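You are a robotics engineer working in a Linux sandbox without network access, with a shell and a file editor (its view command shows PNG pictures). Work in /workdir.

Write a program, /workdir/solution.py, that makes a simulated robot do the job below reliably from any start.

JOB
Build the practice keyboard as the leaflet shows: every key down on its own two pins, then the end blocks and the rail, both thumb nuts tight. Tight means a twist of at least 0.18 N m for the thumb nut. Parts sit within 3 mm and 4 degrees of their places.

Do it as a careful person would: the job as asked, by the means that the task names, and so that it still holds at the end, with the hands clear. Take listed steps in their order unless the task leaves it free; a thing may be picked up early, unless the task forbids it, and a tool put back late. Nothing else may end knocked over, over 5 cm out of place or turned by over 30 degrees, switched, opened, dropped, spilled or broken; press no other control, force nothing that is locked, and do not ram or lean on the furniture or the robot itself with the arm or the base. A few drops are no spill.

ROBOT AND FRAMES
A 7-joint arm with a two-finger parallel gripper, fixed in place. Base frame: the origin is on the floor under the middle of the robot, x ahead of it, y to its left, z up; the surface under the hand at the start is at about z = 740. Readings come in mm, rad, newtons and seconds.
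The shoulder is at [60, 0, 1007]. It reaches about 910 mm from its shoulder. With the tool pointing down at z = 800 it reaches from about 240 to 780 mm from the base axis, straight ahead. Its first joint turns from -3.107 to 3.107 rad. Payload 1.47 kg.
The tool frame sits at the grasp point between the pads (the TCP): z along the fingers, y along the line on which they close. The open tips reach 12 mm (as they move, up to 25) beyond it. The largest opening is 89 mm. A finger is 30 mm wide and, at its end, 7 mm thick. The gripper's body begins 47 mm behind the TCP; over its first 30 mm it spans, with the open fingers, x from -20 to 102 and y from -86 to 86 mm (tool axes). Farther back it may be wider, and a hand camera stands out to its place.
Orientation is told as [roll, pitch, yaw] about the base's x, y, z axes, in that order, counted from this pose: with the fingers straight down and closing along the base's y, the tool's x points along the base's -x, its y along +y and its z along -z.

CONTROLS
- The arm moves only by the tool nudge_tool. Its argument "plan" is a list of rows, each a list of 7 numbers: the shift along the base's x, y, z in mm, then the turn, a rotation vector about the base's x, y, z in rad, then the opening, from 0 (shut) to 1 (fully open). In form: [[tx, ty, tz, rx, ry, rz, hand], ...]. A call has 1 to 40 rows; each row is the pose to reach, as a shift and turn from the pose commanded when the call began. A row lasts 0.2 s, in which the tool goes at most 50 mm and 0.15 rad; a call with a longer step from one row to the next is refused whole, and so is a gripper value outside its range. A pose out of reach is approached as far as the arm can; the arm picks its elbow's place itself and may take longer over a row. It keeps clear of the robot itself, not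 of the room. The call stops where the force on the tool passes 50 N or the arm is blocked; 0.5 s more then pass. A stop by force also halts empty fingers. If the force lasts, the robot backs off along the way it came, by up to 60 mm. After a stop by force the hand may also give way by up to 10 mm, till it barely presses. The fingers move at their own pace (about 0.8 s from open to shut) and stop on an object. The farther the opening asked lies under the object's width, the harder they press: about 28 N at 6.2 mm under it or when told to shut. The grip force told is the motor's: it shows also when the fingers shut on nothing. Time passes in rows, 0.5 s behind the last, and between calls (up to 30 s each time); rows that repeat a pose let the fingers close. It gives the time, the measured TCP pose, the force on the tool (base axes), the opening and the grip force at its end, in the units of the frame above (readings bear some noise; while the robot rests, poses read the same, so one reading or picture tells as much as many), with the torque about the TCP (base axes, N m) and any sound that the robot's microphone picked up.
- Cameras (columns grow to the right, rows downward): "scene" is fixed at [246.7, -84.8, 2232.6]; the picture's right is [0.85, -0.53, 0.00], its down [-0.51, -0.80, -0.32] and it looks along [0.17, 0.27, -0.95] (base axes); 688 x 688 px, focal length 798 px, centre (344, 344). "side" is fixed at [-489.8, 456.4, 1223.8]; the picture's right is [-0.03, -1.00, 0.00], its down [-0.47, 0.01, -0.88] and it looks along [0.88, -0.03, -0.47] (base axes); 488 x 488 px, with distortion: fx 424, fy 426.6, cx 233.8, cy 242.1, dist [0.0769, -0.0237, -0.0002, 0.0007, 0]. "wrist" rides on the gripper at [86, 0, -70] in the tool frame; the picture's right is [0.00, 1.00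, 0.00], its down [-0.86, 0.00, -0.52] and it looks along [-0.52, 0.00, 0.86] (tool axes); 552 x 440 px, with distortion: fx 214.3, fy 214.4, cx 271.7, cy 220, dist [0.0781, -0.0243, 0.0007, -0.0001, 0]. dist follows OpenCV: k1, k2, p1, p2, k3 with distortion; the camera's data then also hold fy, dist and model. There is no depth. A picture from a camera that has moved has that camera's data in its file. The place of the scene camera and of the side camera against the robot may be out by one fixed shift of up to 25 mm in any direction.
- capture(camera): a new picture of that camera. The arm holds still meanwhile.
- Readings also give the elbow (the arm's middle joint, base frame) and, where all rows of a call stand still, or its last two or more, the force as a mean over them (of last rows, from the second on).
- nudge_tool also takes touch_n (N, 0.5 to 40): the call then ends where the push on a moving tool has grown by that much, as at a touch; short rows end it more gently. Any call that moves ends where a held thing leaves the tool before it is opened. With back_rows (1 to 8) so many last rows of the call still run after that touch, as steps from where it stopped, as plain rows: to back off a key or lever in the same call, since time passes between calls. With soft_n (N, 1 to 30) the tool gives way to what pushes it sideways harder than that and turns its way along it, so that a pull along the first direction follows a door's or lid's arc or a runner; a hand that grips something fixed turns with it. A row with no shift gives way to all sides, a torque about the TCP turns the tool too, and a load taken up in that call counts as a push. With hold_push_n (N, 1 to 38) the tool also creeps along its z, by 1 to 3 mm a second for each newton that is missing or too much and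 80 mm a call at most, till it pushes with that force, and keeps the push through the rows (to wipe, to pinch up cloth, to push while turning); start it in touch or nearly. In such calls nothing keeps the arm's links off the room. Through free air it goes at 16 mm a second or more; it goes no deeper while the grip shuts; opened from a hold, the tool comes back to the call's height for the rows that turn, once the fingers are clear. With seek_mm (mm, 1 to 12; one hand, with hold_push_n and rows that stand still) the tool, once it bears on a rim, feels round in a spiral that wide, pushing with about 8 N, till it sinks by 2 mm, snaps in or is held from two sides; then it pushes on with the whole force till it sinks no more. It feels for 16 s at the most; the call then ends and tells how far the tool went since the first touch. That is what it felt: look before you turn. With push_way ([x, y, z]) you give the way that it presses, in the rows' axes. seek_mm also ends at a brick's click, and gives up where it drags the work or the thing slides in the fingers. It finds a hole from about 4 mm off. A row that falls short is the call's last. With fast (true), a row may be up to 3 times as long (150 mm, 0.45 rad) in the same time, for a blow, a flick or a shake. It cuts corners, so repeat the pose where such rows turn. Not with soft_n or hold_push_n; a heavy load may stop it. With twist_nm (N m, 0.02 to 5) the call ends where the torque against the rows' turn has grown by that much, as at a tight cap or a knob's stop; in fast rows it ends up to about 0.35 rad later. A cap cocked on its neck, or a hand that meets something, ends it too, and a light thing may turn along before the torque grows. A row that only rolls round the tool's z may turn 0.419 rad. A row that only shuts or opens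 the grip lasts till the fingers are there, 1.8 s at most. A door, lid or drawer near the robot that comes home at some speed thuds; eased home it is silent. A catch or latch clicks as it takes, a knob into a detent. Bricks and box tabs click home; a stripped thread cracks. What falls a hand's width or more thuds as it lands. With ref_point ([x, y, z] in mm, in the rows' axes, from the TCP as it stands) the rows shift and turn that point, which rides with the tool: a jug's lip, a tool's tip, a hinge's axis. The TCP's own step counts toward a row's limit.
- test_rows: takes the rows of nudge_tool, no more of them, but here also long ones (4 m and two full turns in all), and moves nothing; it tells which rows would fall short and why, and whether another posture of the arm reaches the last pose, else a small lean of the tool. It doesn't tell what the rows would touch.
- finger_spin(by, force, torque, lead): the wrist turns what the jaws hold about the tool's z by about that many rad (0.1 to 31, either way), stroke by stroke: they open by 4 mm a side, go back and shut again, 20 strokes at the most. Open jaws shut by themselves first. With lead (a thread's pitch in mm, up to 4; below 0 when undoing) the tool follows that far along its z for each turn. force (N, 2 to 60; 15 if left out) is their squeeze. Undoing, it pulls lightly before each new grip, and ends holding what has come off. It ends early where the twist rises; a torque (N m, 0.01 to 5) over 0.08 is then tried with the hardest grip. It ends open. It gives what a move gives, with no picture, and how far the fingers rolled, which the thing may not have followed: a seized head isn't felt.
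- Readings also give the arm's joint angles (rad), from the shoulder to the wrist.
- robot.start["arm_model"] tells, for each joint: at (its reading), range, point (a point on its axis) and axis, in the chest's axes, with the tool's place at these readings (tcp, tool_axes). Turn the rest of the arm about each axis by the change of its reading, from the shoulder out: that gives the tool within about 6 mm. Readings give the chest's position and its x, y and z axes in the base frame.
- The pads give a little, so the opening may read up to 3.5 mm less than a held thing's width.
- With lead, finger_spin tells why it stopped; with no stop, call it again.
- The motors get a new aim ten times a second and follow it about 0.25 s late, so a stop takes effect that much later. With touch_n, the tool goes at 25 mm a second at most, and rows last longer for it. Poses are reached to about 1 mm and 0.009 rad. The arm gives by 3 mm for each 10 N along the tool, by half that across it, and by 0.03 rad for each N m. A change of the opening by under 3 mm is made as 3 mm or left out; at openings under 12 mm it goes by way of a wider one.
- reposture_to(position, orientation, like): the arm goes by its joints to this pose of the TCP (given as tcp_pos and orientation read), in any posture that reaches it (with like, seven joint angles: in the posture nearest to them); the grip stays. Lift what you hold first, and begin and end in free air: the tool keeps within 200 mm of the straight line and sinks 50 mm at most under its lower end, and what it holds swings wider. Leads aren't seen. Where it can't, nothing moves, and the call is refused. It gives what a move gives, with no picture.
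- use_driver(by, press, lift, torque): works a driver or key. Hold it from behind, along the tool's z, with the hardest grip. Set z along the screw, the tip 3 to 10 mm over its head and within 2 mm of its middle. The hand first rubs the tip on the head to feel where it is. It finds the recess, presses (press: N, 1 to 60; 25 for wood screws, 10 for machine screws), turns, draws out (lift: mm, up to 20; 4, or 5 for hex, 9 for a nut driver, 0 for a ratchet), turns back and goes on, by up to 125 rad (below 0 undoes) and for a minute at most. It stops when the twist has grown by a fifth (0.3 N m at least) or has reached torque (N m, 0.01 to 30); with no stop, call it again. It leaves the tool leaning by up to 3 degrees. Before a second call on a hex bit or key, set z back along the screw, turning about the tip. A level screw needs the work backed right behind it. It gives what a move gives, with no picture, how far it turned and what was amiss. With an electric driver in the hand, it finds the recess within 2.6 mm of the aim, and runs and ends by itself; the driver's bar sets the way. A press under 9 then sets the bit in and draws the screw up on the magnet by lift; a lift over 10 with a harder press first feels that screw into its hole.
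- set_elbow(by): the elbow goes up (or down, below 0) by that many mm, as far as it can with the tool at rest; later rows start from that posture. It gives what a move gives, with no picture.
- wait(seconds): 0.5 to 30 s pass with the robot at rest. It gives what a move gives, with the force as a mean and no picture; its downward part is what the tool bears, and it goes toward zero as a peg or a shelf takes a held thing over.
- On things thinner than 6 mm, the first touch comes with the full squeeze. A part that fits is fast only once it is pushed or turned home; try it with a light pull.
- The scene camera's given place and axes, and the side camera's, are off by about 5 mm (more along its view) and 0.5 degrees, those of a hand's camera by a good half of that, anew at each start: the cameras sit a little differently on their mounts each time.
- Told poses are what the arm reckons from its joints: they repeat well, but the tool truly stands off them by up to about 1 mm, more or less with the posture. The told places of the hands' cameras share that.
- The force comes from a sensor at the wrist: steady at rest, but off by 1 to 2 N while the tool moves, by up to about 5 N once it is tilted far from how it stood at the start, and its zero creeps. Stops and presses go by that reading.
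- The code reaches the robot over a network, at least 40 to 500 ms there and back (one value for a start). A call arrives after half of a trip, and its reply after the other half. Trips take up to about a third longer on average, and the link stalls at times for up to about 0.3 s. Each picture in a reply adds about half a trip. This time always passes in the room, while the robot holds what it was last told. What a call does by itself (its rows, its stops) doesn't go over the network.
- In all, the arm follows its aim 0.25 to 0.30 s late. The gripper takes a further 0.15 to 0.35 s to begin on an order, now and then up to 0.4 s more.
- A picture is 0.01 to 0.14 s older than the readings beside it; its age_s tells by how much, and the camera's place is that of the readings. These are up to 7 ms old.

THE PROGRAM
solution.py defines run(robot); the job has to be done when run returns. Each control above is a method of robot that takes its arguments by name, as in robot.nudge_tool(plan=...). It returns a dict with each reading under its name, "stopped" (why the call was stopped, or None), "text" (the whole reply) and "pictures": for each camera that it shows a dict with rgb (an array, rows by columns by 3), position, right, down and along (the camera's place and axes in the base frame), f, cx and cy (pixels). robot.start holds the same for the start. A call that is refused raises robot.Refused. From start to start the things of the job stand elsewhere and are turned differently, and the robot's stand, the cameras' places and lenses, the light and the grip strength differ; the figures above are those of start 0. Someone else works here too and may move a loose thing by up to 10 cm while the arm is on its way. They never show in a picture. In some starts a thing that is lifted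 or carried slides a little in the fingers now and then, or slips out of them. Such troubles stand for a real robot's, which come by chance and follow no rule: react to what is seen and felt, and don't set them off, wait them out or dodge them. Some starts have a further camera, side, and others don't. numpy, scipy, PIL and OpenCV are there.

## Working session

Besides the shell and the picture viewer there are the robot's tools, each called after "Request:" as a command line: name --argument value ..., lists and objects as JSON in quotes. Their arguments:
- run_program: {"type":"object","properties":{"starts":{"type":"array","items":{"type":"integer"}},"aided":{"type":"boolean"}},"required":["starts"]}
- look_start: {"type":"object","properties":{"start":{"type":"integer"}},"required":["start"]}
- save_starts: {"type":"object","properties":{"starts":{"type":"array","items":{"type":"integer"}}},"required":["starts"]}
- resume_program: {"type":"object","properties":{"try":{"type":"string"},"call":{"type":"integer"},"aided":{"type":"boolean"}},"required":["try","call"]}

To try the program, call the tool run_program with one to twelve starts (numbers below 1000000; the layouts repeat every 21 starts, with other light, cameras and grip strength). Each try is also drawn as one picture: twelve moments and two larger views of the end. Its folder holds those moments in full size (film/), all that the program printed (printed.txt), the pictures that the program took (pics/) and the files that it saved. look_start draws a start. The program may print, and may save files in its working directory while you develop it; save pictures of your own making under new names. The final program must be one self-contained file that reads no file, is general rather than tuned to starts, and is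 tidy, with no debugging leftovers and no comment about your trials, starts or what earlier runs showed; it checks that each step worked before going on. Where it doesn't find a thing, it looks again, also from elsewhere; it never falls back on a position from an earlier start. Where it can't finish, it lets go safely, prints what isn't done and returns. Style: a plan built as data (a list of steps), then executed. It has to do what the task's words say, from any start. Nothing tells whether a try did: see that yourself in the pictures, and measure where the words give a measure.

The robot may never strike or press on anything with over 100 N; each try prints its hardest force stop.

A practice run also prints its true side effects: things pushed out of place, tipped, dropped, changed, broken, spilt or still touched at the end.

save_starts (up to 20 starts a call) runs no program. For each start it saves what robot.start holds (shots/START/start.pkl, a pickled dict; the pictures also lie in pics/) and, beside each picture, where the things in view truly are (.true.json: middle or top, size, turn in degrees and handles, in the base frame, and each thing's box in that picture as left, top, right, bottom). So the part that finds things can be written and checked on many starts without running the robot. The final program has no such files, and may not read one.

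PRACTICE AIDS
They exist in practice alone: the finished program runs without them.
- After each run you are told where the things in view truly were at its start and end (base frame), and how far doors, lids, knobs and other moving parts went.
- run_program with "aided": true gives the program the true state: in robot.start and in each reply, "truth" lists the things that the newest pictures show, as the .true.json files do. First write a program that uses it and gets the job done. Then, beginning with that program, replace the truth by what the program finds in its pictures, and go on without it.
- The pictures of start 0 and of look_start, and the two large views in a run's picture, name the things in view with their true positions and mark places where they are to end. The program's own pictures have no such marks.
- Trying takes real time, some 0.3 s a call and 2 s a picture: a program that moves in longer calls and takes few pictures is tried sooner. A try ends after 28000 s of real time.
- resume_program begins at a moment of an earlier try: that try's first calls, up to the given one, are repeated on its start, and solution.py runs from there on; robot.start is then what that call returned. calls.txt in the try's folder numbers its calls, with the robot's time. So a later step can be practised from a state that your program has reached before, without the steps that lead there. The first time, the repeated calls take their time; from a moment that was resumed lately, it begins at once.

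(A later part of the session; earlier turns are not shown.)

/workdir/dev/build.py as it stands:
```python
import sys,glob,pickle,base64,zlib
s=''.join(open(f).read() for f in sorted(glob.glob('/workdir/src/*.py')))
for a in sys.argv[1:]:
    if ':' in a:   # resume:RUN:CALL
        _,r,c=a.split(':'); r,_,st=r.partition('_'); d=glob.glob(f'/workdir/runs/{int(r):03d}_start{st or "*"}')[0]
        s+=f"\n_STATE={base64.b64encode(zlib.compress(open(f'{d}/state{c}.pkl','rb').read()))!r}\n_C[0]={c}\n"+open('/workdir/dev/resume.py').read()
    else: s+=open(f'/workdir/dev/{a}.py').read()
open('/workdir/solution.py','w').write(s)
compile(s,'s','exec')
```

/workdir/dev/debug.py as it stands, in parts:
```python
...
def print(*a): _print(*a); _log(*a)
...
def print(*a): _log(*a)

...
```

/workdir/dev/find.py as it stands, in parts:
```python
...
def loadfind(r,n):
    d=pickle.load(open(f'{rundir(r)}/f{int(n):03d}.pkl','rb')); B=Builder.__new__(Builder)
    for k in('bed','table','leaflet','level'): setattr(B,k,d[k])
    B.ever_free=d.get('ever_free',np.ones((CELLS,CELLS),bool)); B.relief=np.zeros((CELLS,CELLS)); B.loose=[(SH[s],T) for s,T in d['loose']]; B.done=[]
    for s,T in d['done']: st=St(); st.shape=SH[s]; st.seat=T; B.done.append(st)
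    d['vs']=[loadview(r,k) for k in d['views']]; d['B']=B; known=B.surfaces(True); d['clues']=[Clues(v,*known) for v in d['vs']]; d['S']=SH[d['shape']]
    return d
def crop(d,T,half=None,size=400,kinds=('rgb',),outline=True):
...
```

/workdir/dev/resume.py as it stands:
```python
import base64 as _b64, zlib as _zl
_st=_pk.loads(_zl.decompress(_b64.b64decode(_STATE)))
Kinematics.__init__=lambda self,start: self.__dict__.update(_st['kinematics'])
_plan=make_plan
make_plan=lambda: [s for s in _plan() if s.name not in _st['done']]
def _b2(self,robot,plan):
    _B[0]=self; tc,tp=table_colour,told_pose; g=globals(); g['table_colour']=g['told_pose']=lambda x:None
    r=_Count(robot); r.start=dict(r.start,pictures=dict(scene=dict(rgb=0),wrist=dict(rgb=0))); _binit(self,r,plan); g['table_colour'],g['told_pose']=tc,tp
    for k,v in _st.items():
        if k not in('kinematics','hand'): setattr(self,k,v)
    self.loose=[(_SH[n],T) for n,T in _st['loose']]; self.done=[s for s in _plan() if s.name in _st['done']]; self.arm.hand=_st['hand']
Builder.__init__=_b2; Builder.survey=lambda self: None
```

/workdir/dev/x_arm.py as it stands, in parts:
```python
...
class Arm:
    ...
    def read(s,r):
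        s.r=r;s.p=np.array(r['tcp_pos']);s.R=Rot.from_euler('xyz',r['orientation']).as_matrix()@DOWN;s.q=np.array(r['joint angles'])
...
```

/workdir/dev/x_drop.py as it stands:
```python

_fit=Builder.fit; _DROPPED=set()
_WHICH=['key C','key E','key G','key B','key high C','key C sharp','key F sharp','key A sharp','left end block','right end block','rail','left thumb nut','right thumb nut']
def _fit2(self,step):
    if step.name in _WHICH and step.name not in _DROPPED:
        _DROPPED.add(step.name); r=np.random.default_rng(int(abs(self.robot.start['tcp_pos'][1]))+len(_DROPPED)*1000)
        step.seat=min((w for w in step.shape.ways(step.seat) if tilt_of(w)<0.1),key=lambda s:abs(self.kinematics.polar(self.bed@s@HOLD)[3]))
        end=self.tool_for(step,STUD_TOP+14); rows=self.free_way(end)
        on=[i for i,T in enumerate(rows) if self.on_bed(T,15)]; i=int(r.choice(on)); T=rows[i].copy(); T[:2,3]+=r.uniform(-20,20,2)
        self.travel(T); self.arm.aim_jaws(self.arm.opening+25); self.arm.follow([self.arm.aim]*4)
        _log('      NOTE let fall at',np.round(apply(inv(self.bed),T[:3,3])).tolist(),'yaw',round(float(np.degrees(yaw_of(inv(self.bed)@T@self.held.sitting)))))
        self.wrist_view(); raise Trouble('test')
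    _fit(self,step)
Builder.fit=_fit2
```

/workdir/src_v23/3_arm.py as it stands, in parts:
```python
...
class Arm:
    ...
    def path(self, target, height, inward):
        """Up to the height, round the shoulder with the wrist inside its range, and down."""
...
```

Request:
run_program --starts '[10,11,14,15,19,20]'

```text
start 10: the program ran to its end; ended at 1536 s after 581 calls; force stops 0; side effects: none; picture: runs/023_start10/film.png
truly, at the start (base frame, mm): key bed middle [403.0, 380.0, 776.0], turned -49.0 degrees; red dot piano key middle [-37.0, 714.0, 750.0], turned -8.0 degrees; orange dot piano key middle [615.0, 169.0, 750.0], turned 48.0 degrees; yellow dot piano key middle [491.0, 58.0, 750.0], turned 38.0 degrees; green dot piano key middle [333.0, 695.0, 750.0], turned -42.0 degrees; blue dot piano key middle [-20.0, 484.0, 750.0], turned -135.0 degrees; purple dot piano key middle [507.0, 118.0, 750.0], turned 46.0 degrees; pink dot piano key middle [230.0, 569.0, 750.0], turned 43.0 degrees; wide red dot piano key middle [695.0, 262.0, 750.0], turned 48.0 degrees; black piano key middle [90.0, 452.0, 755.0], turned 27.0 degrees; black piano key middle [176.0, 468.0, 755.0], turned 50.0 degrees; black piano key middle [372.0, 85.0, 755.0], turned 54.0 degrees; black piano key middle [639.0, 248.0, 755.0], turned 36.0 degrees; black piano key middle [525.0, 168.0, 755.0], turned 37.0 degrees; end block middle [183.0, 768.0, 755.0], turned -146.0 degrees; end block middle [751.0, 19.0, 755.0], turned 111.0 degrees
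truly, at the end (base frame, mm): key bed middle [403.0, 379.0, 776.0], turned -49.0 degrees; red dot piano key middle [349.0, 442.0, 772.0], turned -49.0 degrees; orange dot piano key middle [365.0, 424.0, 772.0], turned -49.0 degrees; yellow dot piano key middle [380.0, 406.0, 772.0], turned -49.0 degrees; green dot piano key middle [395.0, 388.0, 772.0], turned -49.0 degrees; blue dot piano key middle [411.0, 371.0, 772.0], turned -49.0 degrees; purple dot piano key middle [426.0, 353.0, 772.0], turned -49.0 degrees; pink dot piano key middle [441.0, 335.0, 772.0], turned -49.0 degrees; wide red dot piano key middle [457.0, 318.0, 772.0], turned -49.0 degrees; black piano key middle [456.0, 359.0, 777.0], turned -49.0 degrees; black piano key middle [375.0, 452.0, 777.0], turned -49.0 degrees; black piano key middle [439.0, 379.0, 777.0], turned -49.0 degrees; black piano key middle [421.0, 399.0, 777.0], turned -49.0 degrees; black piano key middle [394.0, 431.0, 777.0], turned -49.0 degrees; end block middle [331.0, 463.0, 770.0], turned -49.0 degrees; end block middle [475.0, 296.0, 770.0], turned -49.0 degrees

start 11: the program ran to its end; ended at 1320 s after 540 calls; force stops 0; side effects: none; picture: runs/023_start11/film.png
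truly, at the start (base frame, mm): key bed middle [503.0, -38.0, 776.0], turned 9.0 degrees; red dot piano key middle [402.0, 219.0, 750.0], turned 180.0 degrees; orange dot piano key middle [668.0, -454.0, 750.0], turned -13.0 degrees; yellow dot piano key middle [335.0, -368.0, 750.0], turned -5.0 degrees; green dot piano key middle [595.0, 310.0, 750.0], turned 83.0 degrees; blue dot piano key middle [321.0, 241.0, 750.0], turned 25.0 degrees; purple dot piano key middle [389.0, -304.0, 750.0], turned 2.0 degrees; pink dot piano key middle [454.0, 251.0, 750.0], turned -175.0 degrees; wide red dot piano key middle [592.0, -336.0, 750.0], turned -2.0 degrees; black piano key middle [616.0, 161.0, 755.0], turned 145.0 degrees; black piano key middle [530.0, 172.0, 755.0], turned 165.0 degrees; black piano key middle [268.0, -325.0, 755.0], turned -3.0 degrees; black piano key middle [536.0, -303.0, 755.0], turned 6.0 degrees; black piano key middle [469.0, -337.0, 755.0], turned -25.0 degrees; end block middle [406.0, 482.0, 755.0], turned -4.0 degrees; end block middle [482.0, -555.0, 755.0], turned 39.0 degrees
truly, at the end (base frame, mm): key bed middle [502.0, -40.0, 776.0], turned 10.0 degrees; red dot piano key middle [421.0, -53.0, 772.0], turned 10.0 degrees; orange dot piano key middle [444.0, -49.0, 772.0], turned 10.0 degrees; yellow dot piano key middle [468.0, -45.0, 772.0], turned 10.0 degrees; green dot piano key middle [491.0, -41.0, 772.0], turned 10.0 degrees; blue dot piano key middle [514.0, -38.0, 772.0], turned 10.0 degrees; purple dot piano key middle [537.0, -34.0, 772.0], turned 10.0 degrees; pink dot piano key middle [560.0, -29.0, 772.0], turned 10.0 degrees; wide red dot piano key middle [584.0, -26.0, 772.0], turned 10.0 degrees; black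 piano key middle [454.0, -21.0, 777.0], turned 10.0 degrees; black piano key middle [426.0, -26.0, 777.0], turned 10.0 degrees; black piano key middle [547.0, -5.0, 777.0], turned 9.0 degrees; black piano key middle [495.0, -14.0, 777.0], turned 10.0 degrees; black piano key middle [521.0, -9.0, 777.0], turned 10.0 degrees; end block middle [611.0, -21.0, 770.0], turned 9.0 degrees; end block middle [394.0, -58.0, 770.0], turned 10.0 degrees

start 14: the program ran to its end; ended at 1439 s after 615 calls; force stops 0; side effects: none; picture: runs/023_start14/film.png
truly, at the start (base frame, mm): key bed middle [475.0, -200.0, 776.0], turned -90.0 degrees; red dot piano key middle [400.0, 108.0, 750.0], turned 179.0 degrees; orange dot piano key middle [504.0, -452.0, 750.0], turned -1.0 degrees; yellow dot piano key middle [652.0, -460.0, 750.0], turned -177.0 degrees; green dot piano key middle [690.0, 195.0, 750.0], turned -91.0 degrees; blue dot piano key middle [277.0, 97.0, 750.0], turned 174.0 degrees; purple dot piano key middle [408.0, -502.0, 750.0], turned -2.0 degrees; pink dot piano key middle [457.0, 161.0, 750.0], turned -173.0 degrees; wide red dot piano key middle [588.0, -469.0, 750.0], turned 5.0 degrees; black piano key middle [344.0, 111.0, 755.0], turned -16.0 degrees; black piano key middle [549.0, 58.0, 755.0], turned 175.0 degrees; black piano key middle [459.0, -614.0, 755.0], turned -179.0 degrees; black piano key middle [466.0, -423.0, 755.0], turned -3.0 degrees; black piano key middle [308.0, -531.0, 755.0], turned 42.0 degrees; end block middle [419.0, 360.0, 755.0], turned 44.0 degrees; end block middle [576.0, -680.0, 755.0], turned 69.0 degrees
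truly, at the end (base frame, mm): key bed middle [475.0, -200.0, 776.0], turned -90.0 degrees; red dot piano key middle [475.0, -118.0, 772.0], turned -90.0 degrees; orange dot piano key middle [475.0, -141.0, 772.0], turned -90.0 degrees; yellow dot piano key middle [475.0, -165.0, 772.0], turned -90.0 degrees; green dot piano key middle [475.0, -188.0, 772.0], turned -90.0 degrees; blue dot piano key middle [475.0, -212.0, 772.0], turned -90.0 degrees; purple dot piano key middle [475.0, -235.0, 772.0], turned -90.0 degrees; pink dot piano key middle [475.0, -258.0, 772.0], turned -90.0 degrees; wide red dot piano key middle [475.0, -282.0, 772.0], turned -90.0 degrees; black piano key middle [502.0, -197.0, 777.0], turned -90.0 degrees; black piano key middle [502.0, -155.0, 777.0], turned -90.0 degrees; black piano key middle [501.0, -250.0, 777.0], turned -90.0 degrees; black piano key middle [501.0, -127.0, 777.0], turned -90.0 degrees; black piano key middle [500.0, -223.0, 777.0], turned -90.0 degrees; end block middle [474.0, -310.0, 770.0], turned -91.0 degrees; end block middle [474.0, -90.0, 770.0], turned -90.0 degrees

start 15: the program ran to its end; ended at 1787 s after 662 calls; force stops 0; side effects: none; picture: runs/023_start15/film.png
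truly, at the start (base frame, mm): key bed middle [295.0, 422.0, 776.0], turned -53.0 degrees; red dot piano key middle [64.0, 564.0, 750.0], turned -134.0 degrees; orange dot piano key middle [606.0, 36.0, 750.0], turned -42.0 degrees; yellow dot piano key middle [400.0, 153.0, 750.0], turned 45.0 degrees; green dot piano key middle [146.0, 681.0, 750.0], turned -142.0 degrees; blue dot piano key middle [22.0, 439.0, 750.0], turned -138.0 degrees; purple dot piano key middle [448.0, 203.0, 750.0], turned 63.0 degrees; pink dot piano key middle [107.0, 640.0, 750.0], turned -139.0 degrees; wide red dot piano key middle [577.0, 337.0, 750.0], turned 45.0 degrees; black piano key middle [30.0, 515.0, 755.0], turned -147.0 degrees; black piano key middle [282.0, 822.0, 755.0], turned -33.0 degrees; black piano key middle [424.0, 43.0, 755.0], turned -141.0 degrees; black piano key middle [478.0, 281.0, 755.0], turned 51.0 degrees; black piano key middle [640.0, 364.0, 755.0], turned 50.0 degrees; end block middle [-73.0, 743.0, 755.0], turned -79.0 degrees; end block middle [607.0, 163.0, 755.0], turned -43.0 degrees
truly, at the end (base frame, mm): key bed middle [295.0, 422.0, 776.0], turned -53.0 degrees; red dot piano key middle [246.0, 488.0, 772.0], turned -53.0 degrees; orange dot piano key middle [260.0, 469.0, 772.0], turned -53.0 degrees; yellow dot piano key middle [274.0, 451.0, 772.0], turned -53.0 degrees; green dot piano key middle [288.0, 432.0, 772.0], turned -53.0 degrees; blue dot piano key middle [302.0, 413.0, 772.0], turned -53.0 degrees; purple dot piano key middle [316.0, 394.0, 772.0], turned -53.0 degrees; pink dot piano key middle [330.0, 375.0, 772.0], turned -53.0 degrees; wide red dot piano key middle [344.0, 357.0, 772.0], turned -53.0 degrees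; black piano key middle [289.0, 474.0, 777.0], turned -53.0 degrees; black piano key middle [331.0, 419.0, 777.0], turned -53.0 degrees; black piano key middle [346.0, 398.0, 777.0], turned -53.0 degrees; black piano key middle [273.0, 496.0, 777.0], turned -53.0 degrees; black piano key middle [314.0, 441.0, 777.0], turned -53.0 degrees; end block middle [361.0, 334.0, 770.0], turned -53.0 degrees; end block middle [229.0, 511.0, 770.0], turned -53.0 degrees

start 19: the program ran to its end; ended at 1324 s after 602 calls; force stops 0; side effects: none; picture: runs/023_start19/film.png
truly, at the start (base frame, mm): key bed middle [419.0, 401.0, 776.0], turned -49.0 degrees; red dot piano key middle [165.0, 524.0, 750.0], turned -142.0 degrees; orange dot piano key middle [623.0, 234.0, 750.0], turned 45.0 degrees; yellow dot piano key middle [492.0, 81.0, 750.0], turned -144.0 degrees; green dot piano key middle [304.0, 658.0, 750.0], turned 118.0 degrees; blue dot piano key middle [81.0, 484.0, 750.0], turned 34.0 degrees; purple dot piano key middle [576.0, 116.0, 750.0], turned 50.0 degrees; pink dot piano key middle [248.0, 762.0, 750.0], turned -55.0 degrees; wide red dot piano key middle [693.0, 288.0, 750.0], turned 73.0 degrees; black piano key middle [-44.0, 620.0, 755.0], turned -99.0 degrees; black piano key middle [195.0, 575.0, 755.0], turned -145.0 degrees; black piano key middle [420.0, 70.0, 755.0], turned 51.0 degrees; black piano key middle [767.0, 149.0, 755.0], turned -37.0 degrees; black piano key middle [589.0, 196.0, 755.0], turned 35.0 degrees; end block middle [118.0, 813.0, 755.0], turned -44.0 degrees; end block middle [720.0, -10.0, 755.0], turned 116.0 degrees
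truly, at the end (base frame, mm): key bed middle [418.0, 401.0, 776.0], turned -49.0 degrees; red dot piano key middle [365.0, 463.0, 772.0], turned -49.0 degrees; orange dot piano key middle [380.0, 445.0, 772.0], turned -49.0 degrees; yellow dot piano key middle [396.0, 428.0, 772.0], turned -49.0 degrees; green dot piano key middle [411.0, 410.0, 772.0], turned -49.0 degrees; blue dot piano key middle [426.0, 392.0, 772.0], turned -49.0 degrees; purple dot piano key middle [442.0, 375.0, 772.0], turned -49.0 degrees; pink dot piano key middle [458.0, 357.0, 772.0], turned -49.0 degrees; wide red dot piano key middle [473.0, 339.0, 772.0], turned -49.0 degrees; black piano key middle [472.0, 380.0, 777.0], turned -49.0 degrees; black piano key middle [409.0, 452.0, 777.0], turned -49.0 degrees; black piano key middle [437.0, 421.0, 777.0], turned -49.0 degrees; black piano key middle [454.0, 400.0, 777.0], turned -49.0 degrees; black piano key middle [390.0, 473.0, 777.0], turned -49.0 degrees; end block middle [346.0, 484.0, 770.0], turned -49.0 degrees; end block middle [491.0, 318.0, 770.0], turned -49.0 degrees

start 20: the program ran to its end; ended at 1354 s after 611 calls; force stops 0; side effects: none; picture: runs/023_start20/film.png
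truly, at the start (base frame, mm): key bed middle [398.0, -322.0, 776.0], turned -139.0 degrees; red dot piano key middle [633.0, 76.0, 750.0], turned 115.0 degrees; orange dot piano key middle [243.0, -545.0, 750.0], turned -48.0 degrees; yellow dot piano key middle [6.0, -562.0, 750.0], turned 127.0 degrees; green dot piano key middle [866.0, -126.0, 750.0], turned 74.0 degrees; blue dot piano key middle [459.0, -37.0, 750.0], turned 135.0 degrees; purple dot piano key middle [203.0, -493.0, 750.0], turned 143.0 degrees; pink dot piano key middle [614.0, -108.0, 750.0], turned 126.0 degrees; wide red dot piano key middle [417.0, -545.0, 750.0], turned 125.0 degrees; black piano key middle [785.0, -238.0, 755.0], turned -72.0 degrees; black piano key middle [639.0, -241.0, 755.0], turned 152.0 degrees; black piano key middle [28.0, -438.0, 755.0], turned 147.0 degrees; black piano key middle [308.0, -566.0, 755.0], turned -47.0 degrees; black piano key middle [126.0, -302.0, 755.0], turned 136.0 degrees; end block middle [768.0, 33.0, 755.0], turned 131.0 degrees; end block middle [102.0, -726.0, 755.0], turned -94.0 degrees
truly, at the end (base frame, mm): key bed middle [398.0, -322.0, 776.0], turned -139.0 degrees; red dot piano key middle [460.0, -269.0, 772.0], turned -140.0 degrees; orange dot piano key middle [442.0, -284.0, 772.0], turned -140.0 degrees; yellow dot piano key middle [425.0, -300.0, 772.0], turned -140.0 degrees; green dot piano key middle [407.0, -315.0, 772.0], turned -140.0 degrees; blue dot piano key middle [388.0, -330.0, 772.0], turned -140.0 degrees; purple dot piano key middle [371.0, -345.0, 772.0], turned -140.0 degrees; pink dot piano key middle [353.0, -360.0, 772.0], turned -139.0 degrees; wide red dot piano key middle [335.0, -376.0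, 772.0], turned -139.0 degrees; black piano key middle [377.0, -375.0, 777.0], turned -140.0 degrees; black piano key middle [470.0, -295.0, 777.0], turned -139.0 degrees; black piano key middle [397.0, -358.0, 777.0], turned -140.0 degrees; black piano key middle [449.0, -314.0, 777.0], turned -139.0 degrees; black piano key middle [417.0, -340.0, 777.0], turned -139.0 degrees; end block middle [314.0, -394.0, 770.0], turned -140.0 degrees; end block middle [482.0, -251.0, 770.0], turned -139.0 degrees
```

```bash
cd /workdir && python3 dev/rep.py 23 | cut -c1-420; ls runs/023_start10/film | tail -4
```

```text
## 023_start10

  : NOTE touch error 1.0 level 738.8
  key D@65: SLID [0.1, -0.2, 2.6] [-0.016, 0.0, 0.002] opening 12.3 view 27
  key E@91: SLID [0.2, -0.3, 2.9] [-0.028, 0.0, 0.002] opening 12.9 view 32
  key B@217: reached 43.5 k0 | reached 23.0 k1
  key C sharp@275: rp | SLID [0.1, -0.0, 2.4] [-0.021, -0.001, 0.001] opening 12.0 view 80
  key D sharp@302: SLID [0.1, -0.0, 2.2] [-0.019, -0.0, 0.0] opening 12.0 view 87
  key A sharp@378: 105 sightings
  left end block@410: SLID [0.0, 0.2, 0.6] [0.02, -0.0, -0.003] opening 30.0 view 124
  left thumb nut@513: 18.8 | 15.7 | 3.21T | 4.24T
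  right thumb nut@542: 19.0 | 15.7 | 10.4 | 0.19T | 9.21 | 0.03T | 0.01T
  seats 18 max miss 1.19 min share 0.68 proud -0.9 0.2  last right thumb nut call 542 t 1186.0 real 1220 | The keyboard is built.
## 023_start11

  : NOTE touch error 1.1 level 739.0
  key C@21: ('it is no longer where it was seen',) 68.5 call 26 | 13 sightings
  key D@56: rp | rp
  key G sharp@337: SLID [-0.2, 0.5, 2.2] [-0.009, 0.001, -0.001] opening 11.9 view 99
  key A sharp@363: SLID [0.1, -0.2, 2.3] [-0.028, 0.001, 0.002] opening 11.9 view 106
  right end block@418: rp
  left thumb nut@476: 19.0 | 15.7 | 3.19T | 2.84T
  right thumb nut@509: 18.6 | 16.2 | 3.19T | 0.01T
  seats 18 max miss 1.18 min share 0.65 proud -0.7 0.4  last right thumb nut call 509 t 1108.5 real 1177 | The keyboard is built.
## 023_start14

  : rp | NOTE touch error 0.8 level 739.0
  key C@25: rp | rp
  key D@56: reached 42.7 k0 | reached 23.2 k1
  key E@87: reached 42.5 k0 | reached 22.5 k1
  key B@216: reached 41.2 k0 | reached 22.4 k1
  key C sharp@275: SLID [-0.2, 0.7, 1.5] [0.01, 0.001, -0.003] opening 12.0 view 79
  key G sharp@354: rp | rp | SLID [-0.2, 1.1, 1.3] [0.017, 0.001, 0.001] opening 12.0 view 98
  key A sharp@382: rp | reached 42.8 k0 | reached 27.3 k1 | SLID [0.2, 1.0, 1.3] [0.019, -0.0, 0.005] opening 12.0 view 114
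  left thumb nut@539: 19.0 | 15.7 | 3.82T | 0.01T
  right thumb nut@572: reached 70.6 k0 | reached 70.2 k1 | reached 63.1 k2 | 19.0 | 15.7 | 2.56T | 0.01T
  seats 18 max miss 1.49 min share 0.69 proud -0.8 0.3  last right thumb nut call 572 t 1215.1 real 1266 | The keyboard is built.
## 023_start15

  : NOTE touch error 0.9 level 738.9
  key D@47: DROP 57 | rp | rp | NOTE found 18 D 2.14 [598.0, 42.0, 10.0] up [1.0, -0.03, -0.03] yaw 56 s 14 | NOTE take for rest [3] [0.13, 551.33, 770.35, -0.85, 0.0, -0.0] 20.0 | DROP 80 | NOTE found 24 D 1.82 [610.0, 8.0, 11.0] up [-1.0, -0.04, 0.01] yaw 72 s 13 | NOTE take for rest [4] [0.1, 578.93, 771.12, 1.98, -0.0, 0.79] 20.0 | NOTE take for rest [0] [0.08, 470.02, 889.37, -1.84, -0.0, -0.79] 12.6 | rp | NOTE
  key G@212: SLID [0.3, 0.1, 1.9] [-0.0, 0.001, -0.006] opening 11.9 view 61
  key A@237: SLID [0.0, 0.1, 2.2] [-0.008, 0.0, 0.0] opening 11.9 view 69
  key F sharp@365: reached 42.7 k0 | SLID [-0.1, 0.5, 2.9] [0.011, -0.001, -0.001] opening 11.9 view 106 | reached 30.0 k1
  key G sharp@395: DROP 408 | NOTE found 113 black key 1.14 [246.0, 794.0, -0.0] up [0.01, -0.01, 1.0] yaw 67 s 11
  right end block@516: rp | rp | SLID [0.0, -0.8, -1.5] [-0.035, -0.0, -0.001] opening 30.1 view 152 | SLID [-0.4, -0.4, 1.8] [-0.005, -0.003, -0.004] opening 30.1 view 154
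  left thumb nut@594: rp | 18.8 | 15.5 | 3.82T | 3.17T
  right thumb nut@628: 18.5 | 15.7 | 4.27T | 6.99T
  seats 18 max miss 0.84 min share 0.61 proud -0.8 -0.3  last right thumb nut call 628 t 1524.9 real 1487 | The keyboard is built.
## 023_start19

  : rp | NOTE touch error 1.1 level 738.7
  key C@21: rp | rp
  key A sharp@361: 99 sightings | 100 sightings
  left end block@392: DROP 423 | NOTE found 116 end block 2.06 [135.0, 671.0, 0.0] up [0.01, -0.01, 1.0] yaw 76 s 12 | SLID [-0.1, -1.6, 0.0] [0.0, 0.0, 0.001] opening 30.0 view 122 | SLID [0.1, -0.3, -4.6] [-0.007, -0.006, -0.001] opening 30.0 view 123
  rail@486: SLID [-0.0, 0.4, -3.9] [0.03, -0.0, 0.001] opening 22.0 view 136
  left thumb nut@516: SLID [-0.1, -1.7, 0.0] [0.0, 0.0, -0.0] opening 23.9 view 142 | 18.8 | 15.7 | 3.19T | 0.01T
  right thumb nut@545: reached 70.0 k0 | reached 69.0 k1 | reached 69.5 k2 | reached 70.2 k3 | reached 62.6 k4 | 19.0 | 15.7 | 2.33T | 0.01T
  seats 18 max miss 1.53 min share 0.68 proud -0.8 0.3  last right thumb nut call 545 t 1090.4 real 1175 | The keyboard is built.
## 023_start20

  : rp | rp | NOTE touch error 0.5 level 739.2 | rp | reposture NOTE REFUSED [-0.9, -0.7, -0.4, 2.4, -0.5, 1.1, 0.4] [-1.5, -0.7, -0.0, 2.5, 0.0, 0.9, -0.0] [-0.9,  | rp | NOTE stock A B C D D E F G black  black  black  black  black  end bl end bl high C rail thumb  thumb  19
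  key B@208: reached 44.1 k0 | reached 22.8 k1
  key F sharp@317: reached 42.6 k0 | SLID [0.2, 0.7, 1.1] [0.024, 0.001, 0.003] opening 12.1 view 92 | reached 28.2 k1
  key G sharp@351: reached 42.2 k0 | SLID [-0.2, 0.6, 0.7] [0.021, 0.0, -0.004] opening 12.1 view 100 | reached 27.9 k1
  right end block@477: SLID [-0.3, -2.5, 0.0] [0.0, 0.0, 0.003] opening 30.1 view 135
  left thumb nut@548: 19.0 | 15.7 | 3.19T | 0.01T
  right thumb nut@579: 19.1 | 15.7 | 2.56T | 0.01T
  seats 18 max miss 1.46 min share 0.67 proud -0.6 0.4  last right thumb nut call 579 t 1149.0 real 1218 | The keyboard is built.
08_781s.png
09_965s.png
10_1171s.png
11_1536s.png
```

```bash
cd /workdir && cat > dev/ends.py <<'E'
import sys,glob,pickle,cv2,numpy as np; sys.path.insert(0,'/workdir/dev')
ims=[]
for r in sys.argv[1:]:
  r,_,s=r.partition('_')
  for d in sorted(glob.glob(f'/workdir/runs/{int(r):03d}_start{s or "*"}')):
    im=cv2.imread(d+'/film.png'); print(d,im.shape); ims.append(im)
cv2.imwrite('/workdir/pics/m.png',cv2.resize(ims[0],None,fx=.6,fy=.6,interpolation=cv2.INTER_AREA))
E
python3 dev/ends.py 23_10; ls runs/023_start10 | grep -v "pkl" ; ls runs/023_start10/pics | tail -3
```

```text
/workdir/runs/023_start10 (1000, 1280, 3)
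calls.txt
film
film.png
log.txt
pics
printed.txt
solution.py
618_wrist.png
632_wrist.json
632_wrist.png
```

View /workdir/pics/m.png

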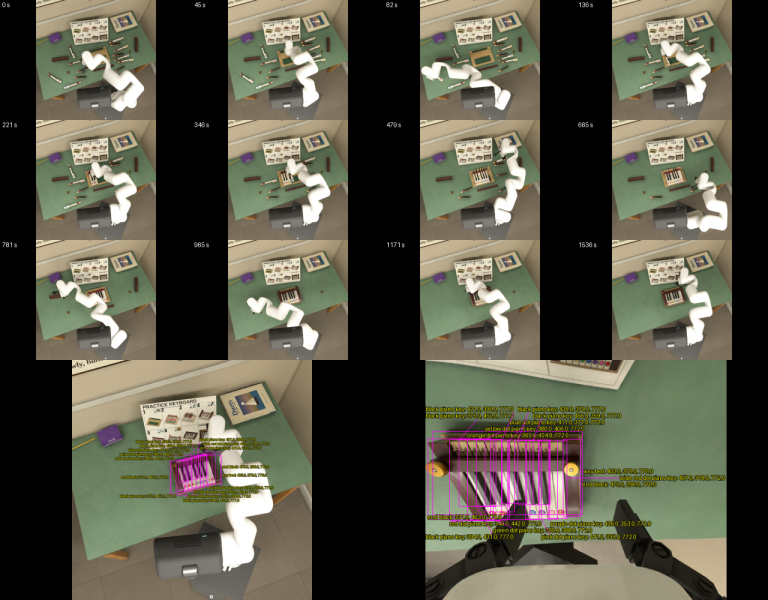

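```bash
cd /workdir; grep -h -o "heard: [a-z ]*" runs/023_*/log.txt | sort | uniq -c; python3 - <<'E'
s=open('dev/x_drop.py').read()
s=s.replace("_WHICH=['key C','key E','key G','key B','key high C',","_WHICH=['key high C',")
open('dev/x_drop.py','w').write(s)
E
python3 dev/build.py debug x_drop
```

```text
      1 heard: thud
```

Request:
run_program --starts '[4,8,9]'

```text
start 4: the program ran to its end; ended at 1203 s after 493 calls; force stops 0; side effects: none; picture: runs/024_start4/film.png
truly, at the start (base frame, mm): key bed middle [407.0, 407.0, 776.0], turned -45.0 degrees; red dot piano key middle [178.0, 538.0, 750.0], turned -147.0 degrees; orange dot piano key middle [735.0, 217.0, 750.0], turned -49.0 degrees; yellow dot piano key middle [393.0, 204.0, 750.0], turned 42.0 degrees; green dot piano key middle [131.0, 455.0, 750.0], turned -122.0 degrees; blue dot piano key middle [46.0, 431.0, 750.0], turned 50.0 degrees; purple dot piano key middle [556.0, 148.0, 750.0], turned 53.0 degrees; pink dot piano key middle [254.0, 618.0, 750.0], turned 38.0 degrees; wide red dot piano key middle [524.0, 519.0, 750.0], turned -132.0 degrees; black piano key middle [179.0, 732.0, 755.0], turned 121.0 degrees; black piano key middle [315.0, 726.0, 755.0], turned -52.0 degrees; black piano key middle [238.0, 235.0, 755.0], turned 45.0 degrees; black piano key middle [684.0, 284.0, 755.0], turned 124.0 degrees; black piano key middle [568.0, 232.0, 755.0], turned 37.0 degrees; end block middle [90.0, 805.0, 755.0], turned -14.0 degrees; end block middle [813.0, 192.0, 755.0], turned -55.0 degrees
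truly, at the end (base frame, mm): key bed middle [406.0, 407.0, 776.0], turned -45.0 degrees; red dot piano key middle [349.0, 465.0, 772.0], turned -45.0 degrees; orange dot piano key middle [364.0, 448.0, 772.0], turned -45.0 degrees; yellow dot piano key middle [382.0, 432.0, 772.0], turned -45.0 degrees; green dot piano key middle [398.0, 415.0, 772.0], turned -45.0 degrees; blue dot piano key middle [415.0, 399.0, 772.0], turned -45.0 degrees; purple dot piano key middle [431.0, 382.0, 772.0], turned -45.0 degrees; pink dot piano key middle [448.0, 366.0, 772.0], turned -45.0 degrees; wide red dot piano key middle [465.0, 349.0, 772.0], turned -45.0 degrees; black piano key middle [179.0, 732.0, 755.0], turned 121.0 degrees; black piano key middle [315.0, 726.0, 755.0], turned -52.0 degrees; black piano key middle [238.0, 235.0, 755.0], turned 45.0 degrees; black piano key middle [684.0, 284.0, 755.0], turned 124.0 degrees; black piano key middle [354.0, 497.0, 796.0], turned -46.0 degrees; end block middle [90.0, 805.0, 755.0], turned -14.0 degrees; end block middle [813.0, 192.0, 755.0], turned -55.0 degrees

start 8: the program ran to its end; ended at 1115 s after 426 calls; force stops 0; side effects: none; picture: runs/024_start8/film.png
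truly, at the start (base frame, mm): key bed middle [524.0, 135.0, 776.0], turned -90.0 degrees; red dot piano key middle [465.0, 640.0, 750.0], turned 177.0 degrees; orange dot piano key middle [550.0, -104.0, 750.0], turned 150.0 degrees; yellow dot piano key middle [384.0, -132.0, 750.0], turned 4.0 degrees; green dot piano key middle [628.0, 427.0, 750.0], turned 179.0 degrees; blue dot piano key middle [367.0, 444.0, 750.0], turned 176.0 degrees; purple dot piano key middle [293.0, -112.0, 750.0], turned 179.0 degrees; pink dot piano key middle [300.0, 391.0, 750.0], turned 1.0 degrees; wide red dot piano key middle [646.0, -120.0, 750.0], turned 0.0 degrees; black piano key middle [685.0, 350.0, 755.0], turned -175.0 degrees; black piano key middle [457.0, 473.0, 755.0], turned -132.0 degrees; black piano key middle [337.0, -92.0, 755.0], turned -2.0 degrees; black piano key middle [706.0, -257.0, 755.0], turned -160.0 degrees; black piano key middle [583.0, -304.0, 755.0], turned 63.0 degrees; end block middle [617.0, 651.0, 755.0], turned -9.0 degrees; end block middle [447.0, -273.0, 755.0], turned -9.0 degrees
truly, at the end (base frame, mm): key bed middle [524.0, 135.0, 776.0], turned -90.0 degrees; red dot piano key middle [523.0, 217.0, 772.0], turned -90.0 degrees; orange dot piano key middle [524.0, 194.0, 772.0], turned -90.0 degrees; yellow dot piano key middle [524.0, 171.0, 772.0], turned -90.0 degrees; green dot piano key middle [524.0, 147.0, 772.0], turned -90.0 degrees; blue dot piano key middle [524.0, 123.0, 772.0], turned -90.0 degrees; purple dot piano key middle [525.0, 100.0, 772.0], turned -90.0 degrees; pink dot piano key middle [525.0, 76.0, 772.0], turned -90.0 degrees; wide red dot piano key middle [520.0, 38.0, 773.0], turned 90.0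 degrees; black piano key middle [685.0, 350.0, 755.0], turned -175.0 degrees; black piano key middle [457.0, 473.0, 755.0], turned -132.0 degrees; black piano key middle [337.0, -92.0, 755.0], turned -2.0 degrees; black piano key middle [706.0, -257.0, 755.0], turned -160.0 degrees; black piano key middle [583.0, -304.0, 755.0], turned 63.0 degrees; end block middle [617.0, 651.0, 755.0], turned -9.0 degrees; end block middle [447.0, -273.0, 755.0], turned -9.0 degrees

start 9: the program ran to its end; ended at 3562 s after 1393 calls; force stops 0; side effects: none; picture: runs/024_start9/film.png
truly, at the start (base frame, mm): key bed middle [417.0, 348.0, 776.0], turned -44.0 degrees; red dot piano key middle [187.0, 493.0, 750.0], turned -148.0 degrees; orange dot piano key middle [814.0, 15.0, 750.0], turned -47.0 degrees; yellow dot piano key middle [537.0, 96.0, 750.0], turned 48.0 degrees; green dot piano key middle [344.0, 647.0, 750.0], turned -135.0 degrees; blue dot piano key middle [127.0, 415.0, 750.0], turned -126.0 degrees; purple dot piano key middle [571.0, 150.0, 750.0], turned 53.0 degrees; pink dot piano key middle [245.0, 527.0, 750.0], turned -135.0 degrees; wide red dot piano key middle [753.0, 184.0, 750.0], turned 134.0 degrees; black piano key middle [-9.0, 660.0, 755.0], turned 70.0 degrees; black piano key middle [293.0, 577.0, 755.0], turned -113.0 degrees; black piano key middle [489.0, 54.0, 755.0], turned -149.0 degrees; black piano key middle [642.0, 231.0, 755.0], turned 60.0 degrees; black piano key middle [628.0, 398.0, 755.0], turned -140.0 degrees; end block middle [157.0, 654.0, 755.0], turned -48.0 degrees; end block middle [756.0, 99.0, 755.0], turned -47.0 degrees
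truly, at the end (base frame, mm): key bed middle [422.0, 345.0, 776.0], turned -43.0 degrees; red dot piano key middle [362.0, 401.0, 772.0], turned -43.0 degrees; orange dot piano key middle [378.0, 385.0, 772.0], turned -43.0 degrees; yellow dot piano key middle [396.0, 369.0, 772.0], turned -43.0 degrees; green dot piano key middle [413.0, 353.0, 772.0], turned -43.0 degrees; blue dot piano key middle [430.0, 337.0, 772.0], turned -43.0 degrees; purple dot piano key middle [447.0, 322.0, 772.0], turned -43.0 degrees; pink dot piano key middle [465.0, 305.0, 772.0], turned -43.0 degrees; wide red dot piano key middle [482.0, 290.0, 772.0], turned -43.0 degrees; black piano key middle [477.0, 330.0, 777.0], turned -43.0 degrees; black piano key middle [407.0, 395.0, 777.0], turned -43.0 degrees; black piano key middle [457.0, 348.0, 777.0], turned -43.0 degrees; black piano key middle [386.0, 414.0, 777.0], turned -43.0 degrees; black piano key middle [437.0, 367.0, 777.0], turned -43.0 degrees; end block middle [341.0, 420.0, 770.0], turned -43.0 degrees; end block middle [503.0, 271.0, 770.0], turned -43.0 degrees
```

```bash
cd /workdir; cat > dev/notes.sh <<'E'
#!/bin/bash
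# notes.sh RUNDIR 'step name' [N]
awk "/== step $2/{f=1} f" runs/$1/log.txt | grep -v "   fit \|travel\|   view \|reposture\|settle\|^[a-z].*: " | sed 's/^ *//; s/; the commanded pose is now the measured one//; s/NOTE //; s/TROUBLE //' | cut -c1-135 | head -${3:-25}
E
chmod +x dev/notes.sh; dev/notes.sh 024_start4 "key C sharp" 16; echo; dev/notes.sh 024_start8 "key high C" 16
```

```text
== step key C sharp call 316 t 618.9 real 514
let fall at [-98.0, 16.0, 127.0] yaw 0
('test',) 644.4 call 332
found 99 black key 0.66 [355.0, 494.0, 41.0] up [0.3, 0.01, 0.95] yaw 42 s 20
take for rest [0] [1.05, 573.28, 807.44, -2.82, 0.31, -0.01] 12.1
! 690.8 call 347 ['feel_to', 'take'] stopped in row 11: touch [] [345.1 498.3 835.1] [-0.5, 0.7, 3.2] 24.4
('the fingers met something on their way down',) 690.8 call 347
found 104 black key 0.66 [356.0, 494.0, 41.0] up [0.34, 0.01, 0.94] yaw 42 s 14
take for rest [0] [1.04, 582.98, 807.54, 0.31, -0.34, 0.01] 12.1
! 744.9 call 361 ['feel_to', 'take'] stopped in row 11: touch [] [353.5 504.3 836.5] [0.4, 0.9, 2.4] 24.0
('the fingers met something on their way down',) 744.9 call 361
found 109 black key 0.65 [356.0, 494.0, 41.0] up [0.34, 0.01, 0.94] yaw 42 s 15
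take for rest [0] [1.04, 583.18, 807.7, 0.3, -0.35, 0.01] 12.1
! 795.1 call 375 ['feel_to', 'take'] stopped in row 11: touch [] [353.1 504.2 836.5] [0.0, 0.6, 2.2] 24.0
('the fingers met something on their way down',) 795.1 call 375
found 114 black key 0.65 [356.0, 494.0, 41.0] up [0.34, 0.01, 0.94] yaw 42 s 15

== step key high C call 273 t 494.4 real 404
let fall at [79.0, -4.0, 135.0] yaw 0
('test',) 517.6 call 287
found 78 high C 0.5 [534.0, 53.0, 23.0] up [-0.09, -0.02, -1.0] yaw 0 s 13
('it lies out of reach',) 540.5 call 299
found 83 high C 0.49 [519.0, 54.0, 23.0] up [-0.19, -0.01, -0.98] yaw 0 s 13
('it lies out of reach',) 595.4 call 311
found 88 high C 0.5 [520.0, 52.0, 26.0] up [-0.1, -0.04, -0.99] yaw 2 s 20
('it lies out of reach',) 644.3 call 323
found 93 high C 0.52 [521.0, 54.0, 23.0] up [-0.18, -0.0, -0.98] yaw 0 s 14
('it lies out of reach',) 696.0 call 335
found 98 high C 0.5 [521.0, 54.0, 23.0] up [-0.17, 0.0, -0.99] yaw 0 s 15
('it lies out of reach',) 753.8 call 349
found 103 high C 0.51 [520.0, 51.0, 26.0] up [-0.08, 0.04, -1.0] yaw -2 s 15
('it lies out of reach',) 808.6 call 361
found 108 high C 0.52 [521.0, 53.0, 23.0] up [-0.15, -0.01, -0.99] yaw 0 s 14
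```

```bash
cd /workdir && cat > /tmp/d6.py <<'E'
import sys,time; sys.path.insert(0,'/workdir/dev')
from find import *
rows=[]
for a in sys.argv[1:]:
    r,n=a.split('/'); d=loadfind(r,n); ims=crop(d,d['T'],size=380); ims+= [ims[0]*0]*(4-len(ims)); rows.append(np.hstack(ims))
    print(a,'in bed',(inv(d['bed'])@d['T'])[:3,3].round(1))
cv2.imwrite('/workdir/pics/m.png',np.vstack(rows))
E
python3 /tmp/d6.py 24_4/99 24_8/78
```

```text
24_4/99 in bed [-97.3  26.2  40.8]
24_8/78 in bed [82.7  8.3 22.7]
```

View /workdir/pics/m.png

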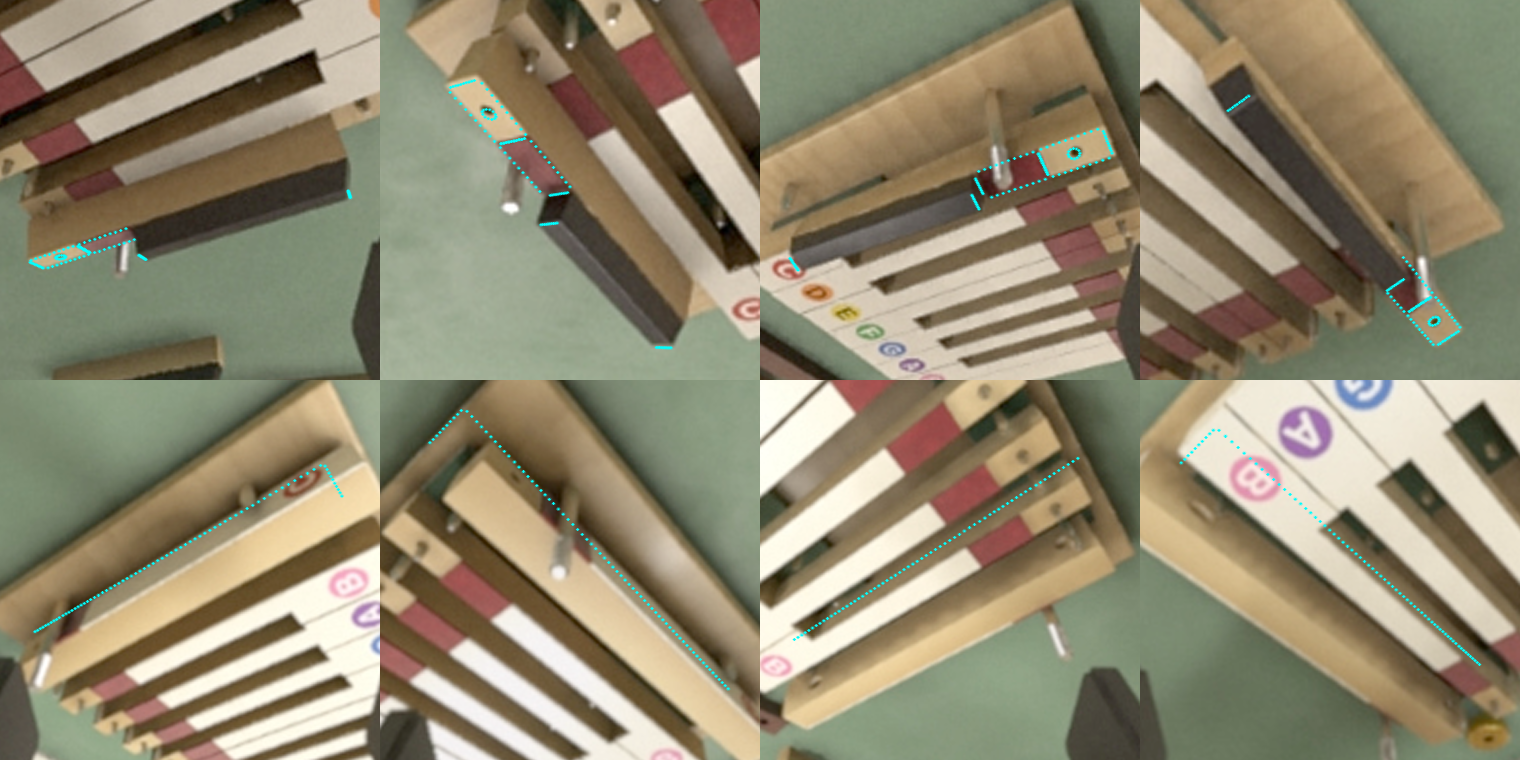

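```bash
cd /workdir && dev/notes.sh 024_start9 "key high C" 200 | grep -v "^('test'\|^seat\|^reached\|SLID\|put_down.*touch\|'touch'\|'lower'\|fingers rolled\|^take for\|_f2" | sed 's/ yaw [-0-9]* s [0-9]*//; s/\.0\([],]\)/\1/g; s/ real [0-9]*//' | cut -c1-105 | tr '\n' '|' | sed 's/|==/\n==/g'
```

```text
== step key high C call 264 t 506.1|let fall at [84, -11, 123] yaw 0|found 82 high C 0.46 [478, 276, 43] up [-0.07, 0.01, -1]|found 89 high C 1.68 [220, 473, 11] up [-1, 0, -0.03]|found 99 high C 2.03 [577, 128, 0] up [0, -0, 1]
== step key C sharp call 404 t 839.2|let fall at [-16, 56, 135] yaw -22|found 115 black key 1.05 [448, 404, 54] up [1, 0.07, -0.06]|! 919.5 call 435 ['move', 'take'] stopped in row 3: the held thing left the tool [] [444.9 421.5 855.6] [|('a move was stopped: stopped in row 3: the held thing left the tool',) 919.5 call 435|found 120 black key 1.03 [447, 406, 54] up [1, 0.07, -0.04]|found 127 black key 2.14 [254, 464, 7] up [1, -0, -0.05]|found 137 black key 1.03 [160, 528, 0] up [0, -0.01, 1]
== step key D sharp call 540 t 1190.3
== step key F sharp call 573 t 1243.7|! 1268.9 call 585 ['move', 'take'] stopped in row 4: the held thing left the tool [] [167.1 535.4 847. ] |('a move was stopped: stopped in row 4: the held thing left the tool',) 1268.9 call 585|found 159 black key 0.0 [331, 414, 44] up [0.85, -0.32, -0.42]|('the black key is nowhere to be seen',) 1321.1 call 605|let fall at [66, -5, 135] yaw -23|found 171 black key 1.35 [466, 310, 49] up [1, 0.01, -0.03]|found 178 black key 2.22 [546, 172, 8] up [0.99, -0, -0.11]|found 188 black key 1.15 [593, 88, -0] up [-0.02, -0, 1]
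== step key G sharp call 729 t 1621.2
== step key A sharp call 757 t 1673.3|let fall at [61, 31, 135] yaw 0|found 211 black key 0.84 [488, 336, 44] up [0.8, 0.07, 0.6]|! 1749.9 call 786 ['jaws', 'take'] stopped in row 2: the held thing left the tool [] [503.2 347.6 821.1] |('the grip is 0 mm wide instead of 31',) 1749.9 call 786|found 216 black key 0.94 [489, 337, 46] up [0.9, 0.08, 0.43]|found 223 black key 2.25 [622, 268, 9] up [0.99, 0, -0.17]|! 1923.5 call 848 ['feel_to', 'put_down'] stopped in row 16: the held thing left the tool [] [548.3 116.2|('it has slipped out of the fingers',) 1930.5 call 853|found 234 black key 0.99 [584, 96, 0] up [-0, -0, 1]
== step left end block call 888 t 2009.3|! 2042.9 call 905 ['carry_out']  ['heard: thud'] [317.4 468.5 876.6] [-0.5, 0.3, -0.1] 54.5|let fall at [-155, 16, 136] yaw -1|found 250 end block 1.89 [326, 477, -0] up [0.06, 0.01, 1]
== step right end block call 966 t 2170.7|let fall at [131, 2, 137] yaw -1|found 272 end block 1.9 [555, 231, 14] up [1, 0.01, 0.08]|found 279 end block 1.95 [640, 216, -0] up [-0, -0.01, 1]|found 289 end block 1.87 [623, 56, 0] up [-0.02, -0, 1]
== step rail call 1086 t 2487.2|let fall at [15, 77, 135] yaw -90|found 305 rail 0.53 [469, 403, 60] up [0.08, -0, -1]|found 312 rail 2.2 [341, 546, 12] up [0.29, -0, -0.96]|! 2634.5 call 1148 ['move', 'take'] stopped in row 5: the held thing left the tool [] [355.5 559.7 874.8]|('a move was stopped: stopped in row 5: the held thing left the tool',) 2634.5 call 1148|found 318 rail 2.24 [318, 564, 13] up [0.2, -0, -0.98]
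== step left thumb nut call 1183 t 2715.2|! 2738.7 call 1196 ['carry_out']  ['heard: thud'] [449.1 494.3 875.5] [-0.1, 0.8, -0.2] 50.5|let fall at [-81, 128, 135] yaw 29|found 333 thumb nut 2.19 [449, 494, -1] up [-0.06, 0.03, 1]
== step right thumb nut call 1238 t 2993.4|let fall at [110, 66, 135] yaw -15|found 349 thumb nut 2.01 [607, 396, -3] up [0.07, 0.11, 0.99]|found 353 thumb nut 2.32 [606, 397, -3] up [0.01, 0.15, 0.99]|! 3095.3 call 1276 ['feel_to', 'take'] stopped in row 7: the held thing left the tool [] [603.7 393.5 794|('it does not come up freely',) 3095.3 call 1276|found 357 thumb nut 2.33 [606, 397, -4] up [-0.15, -0, 0.99]|found 364 thumb nut 2.32 [671, 296, -4] up [0.13, -0.02, 0.99]|found 374 thumb nut 2.43 [591, 168, 0] up [-0.02, 0.02, 1]|The keyboard is built.|
```

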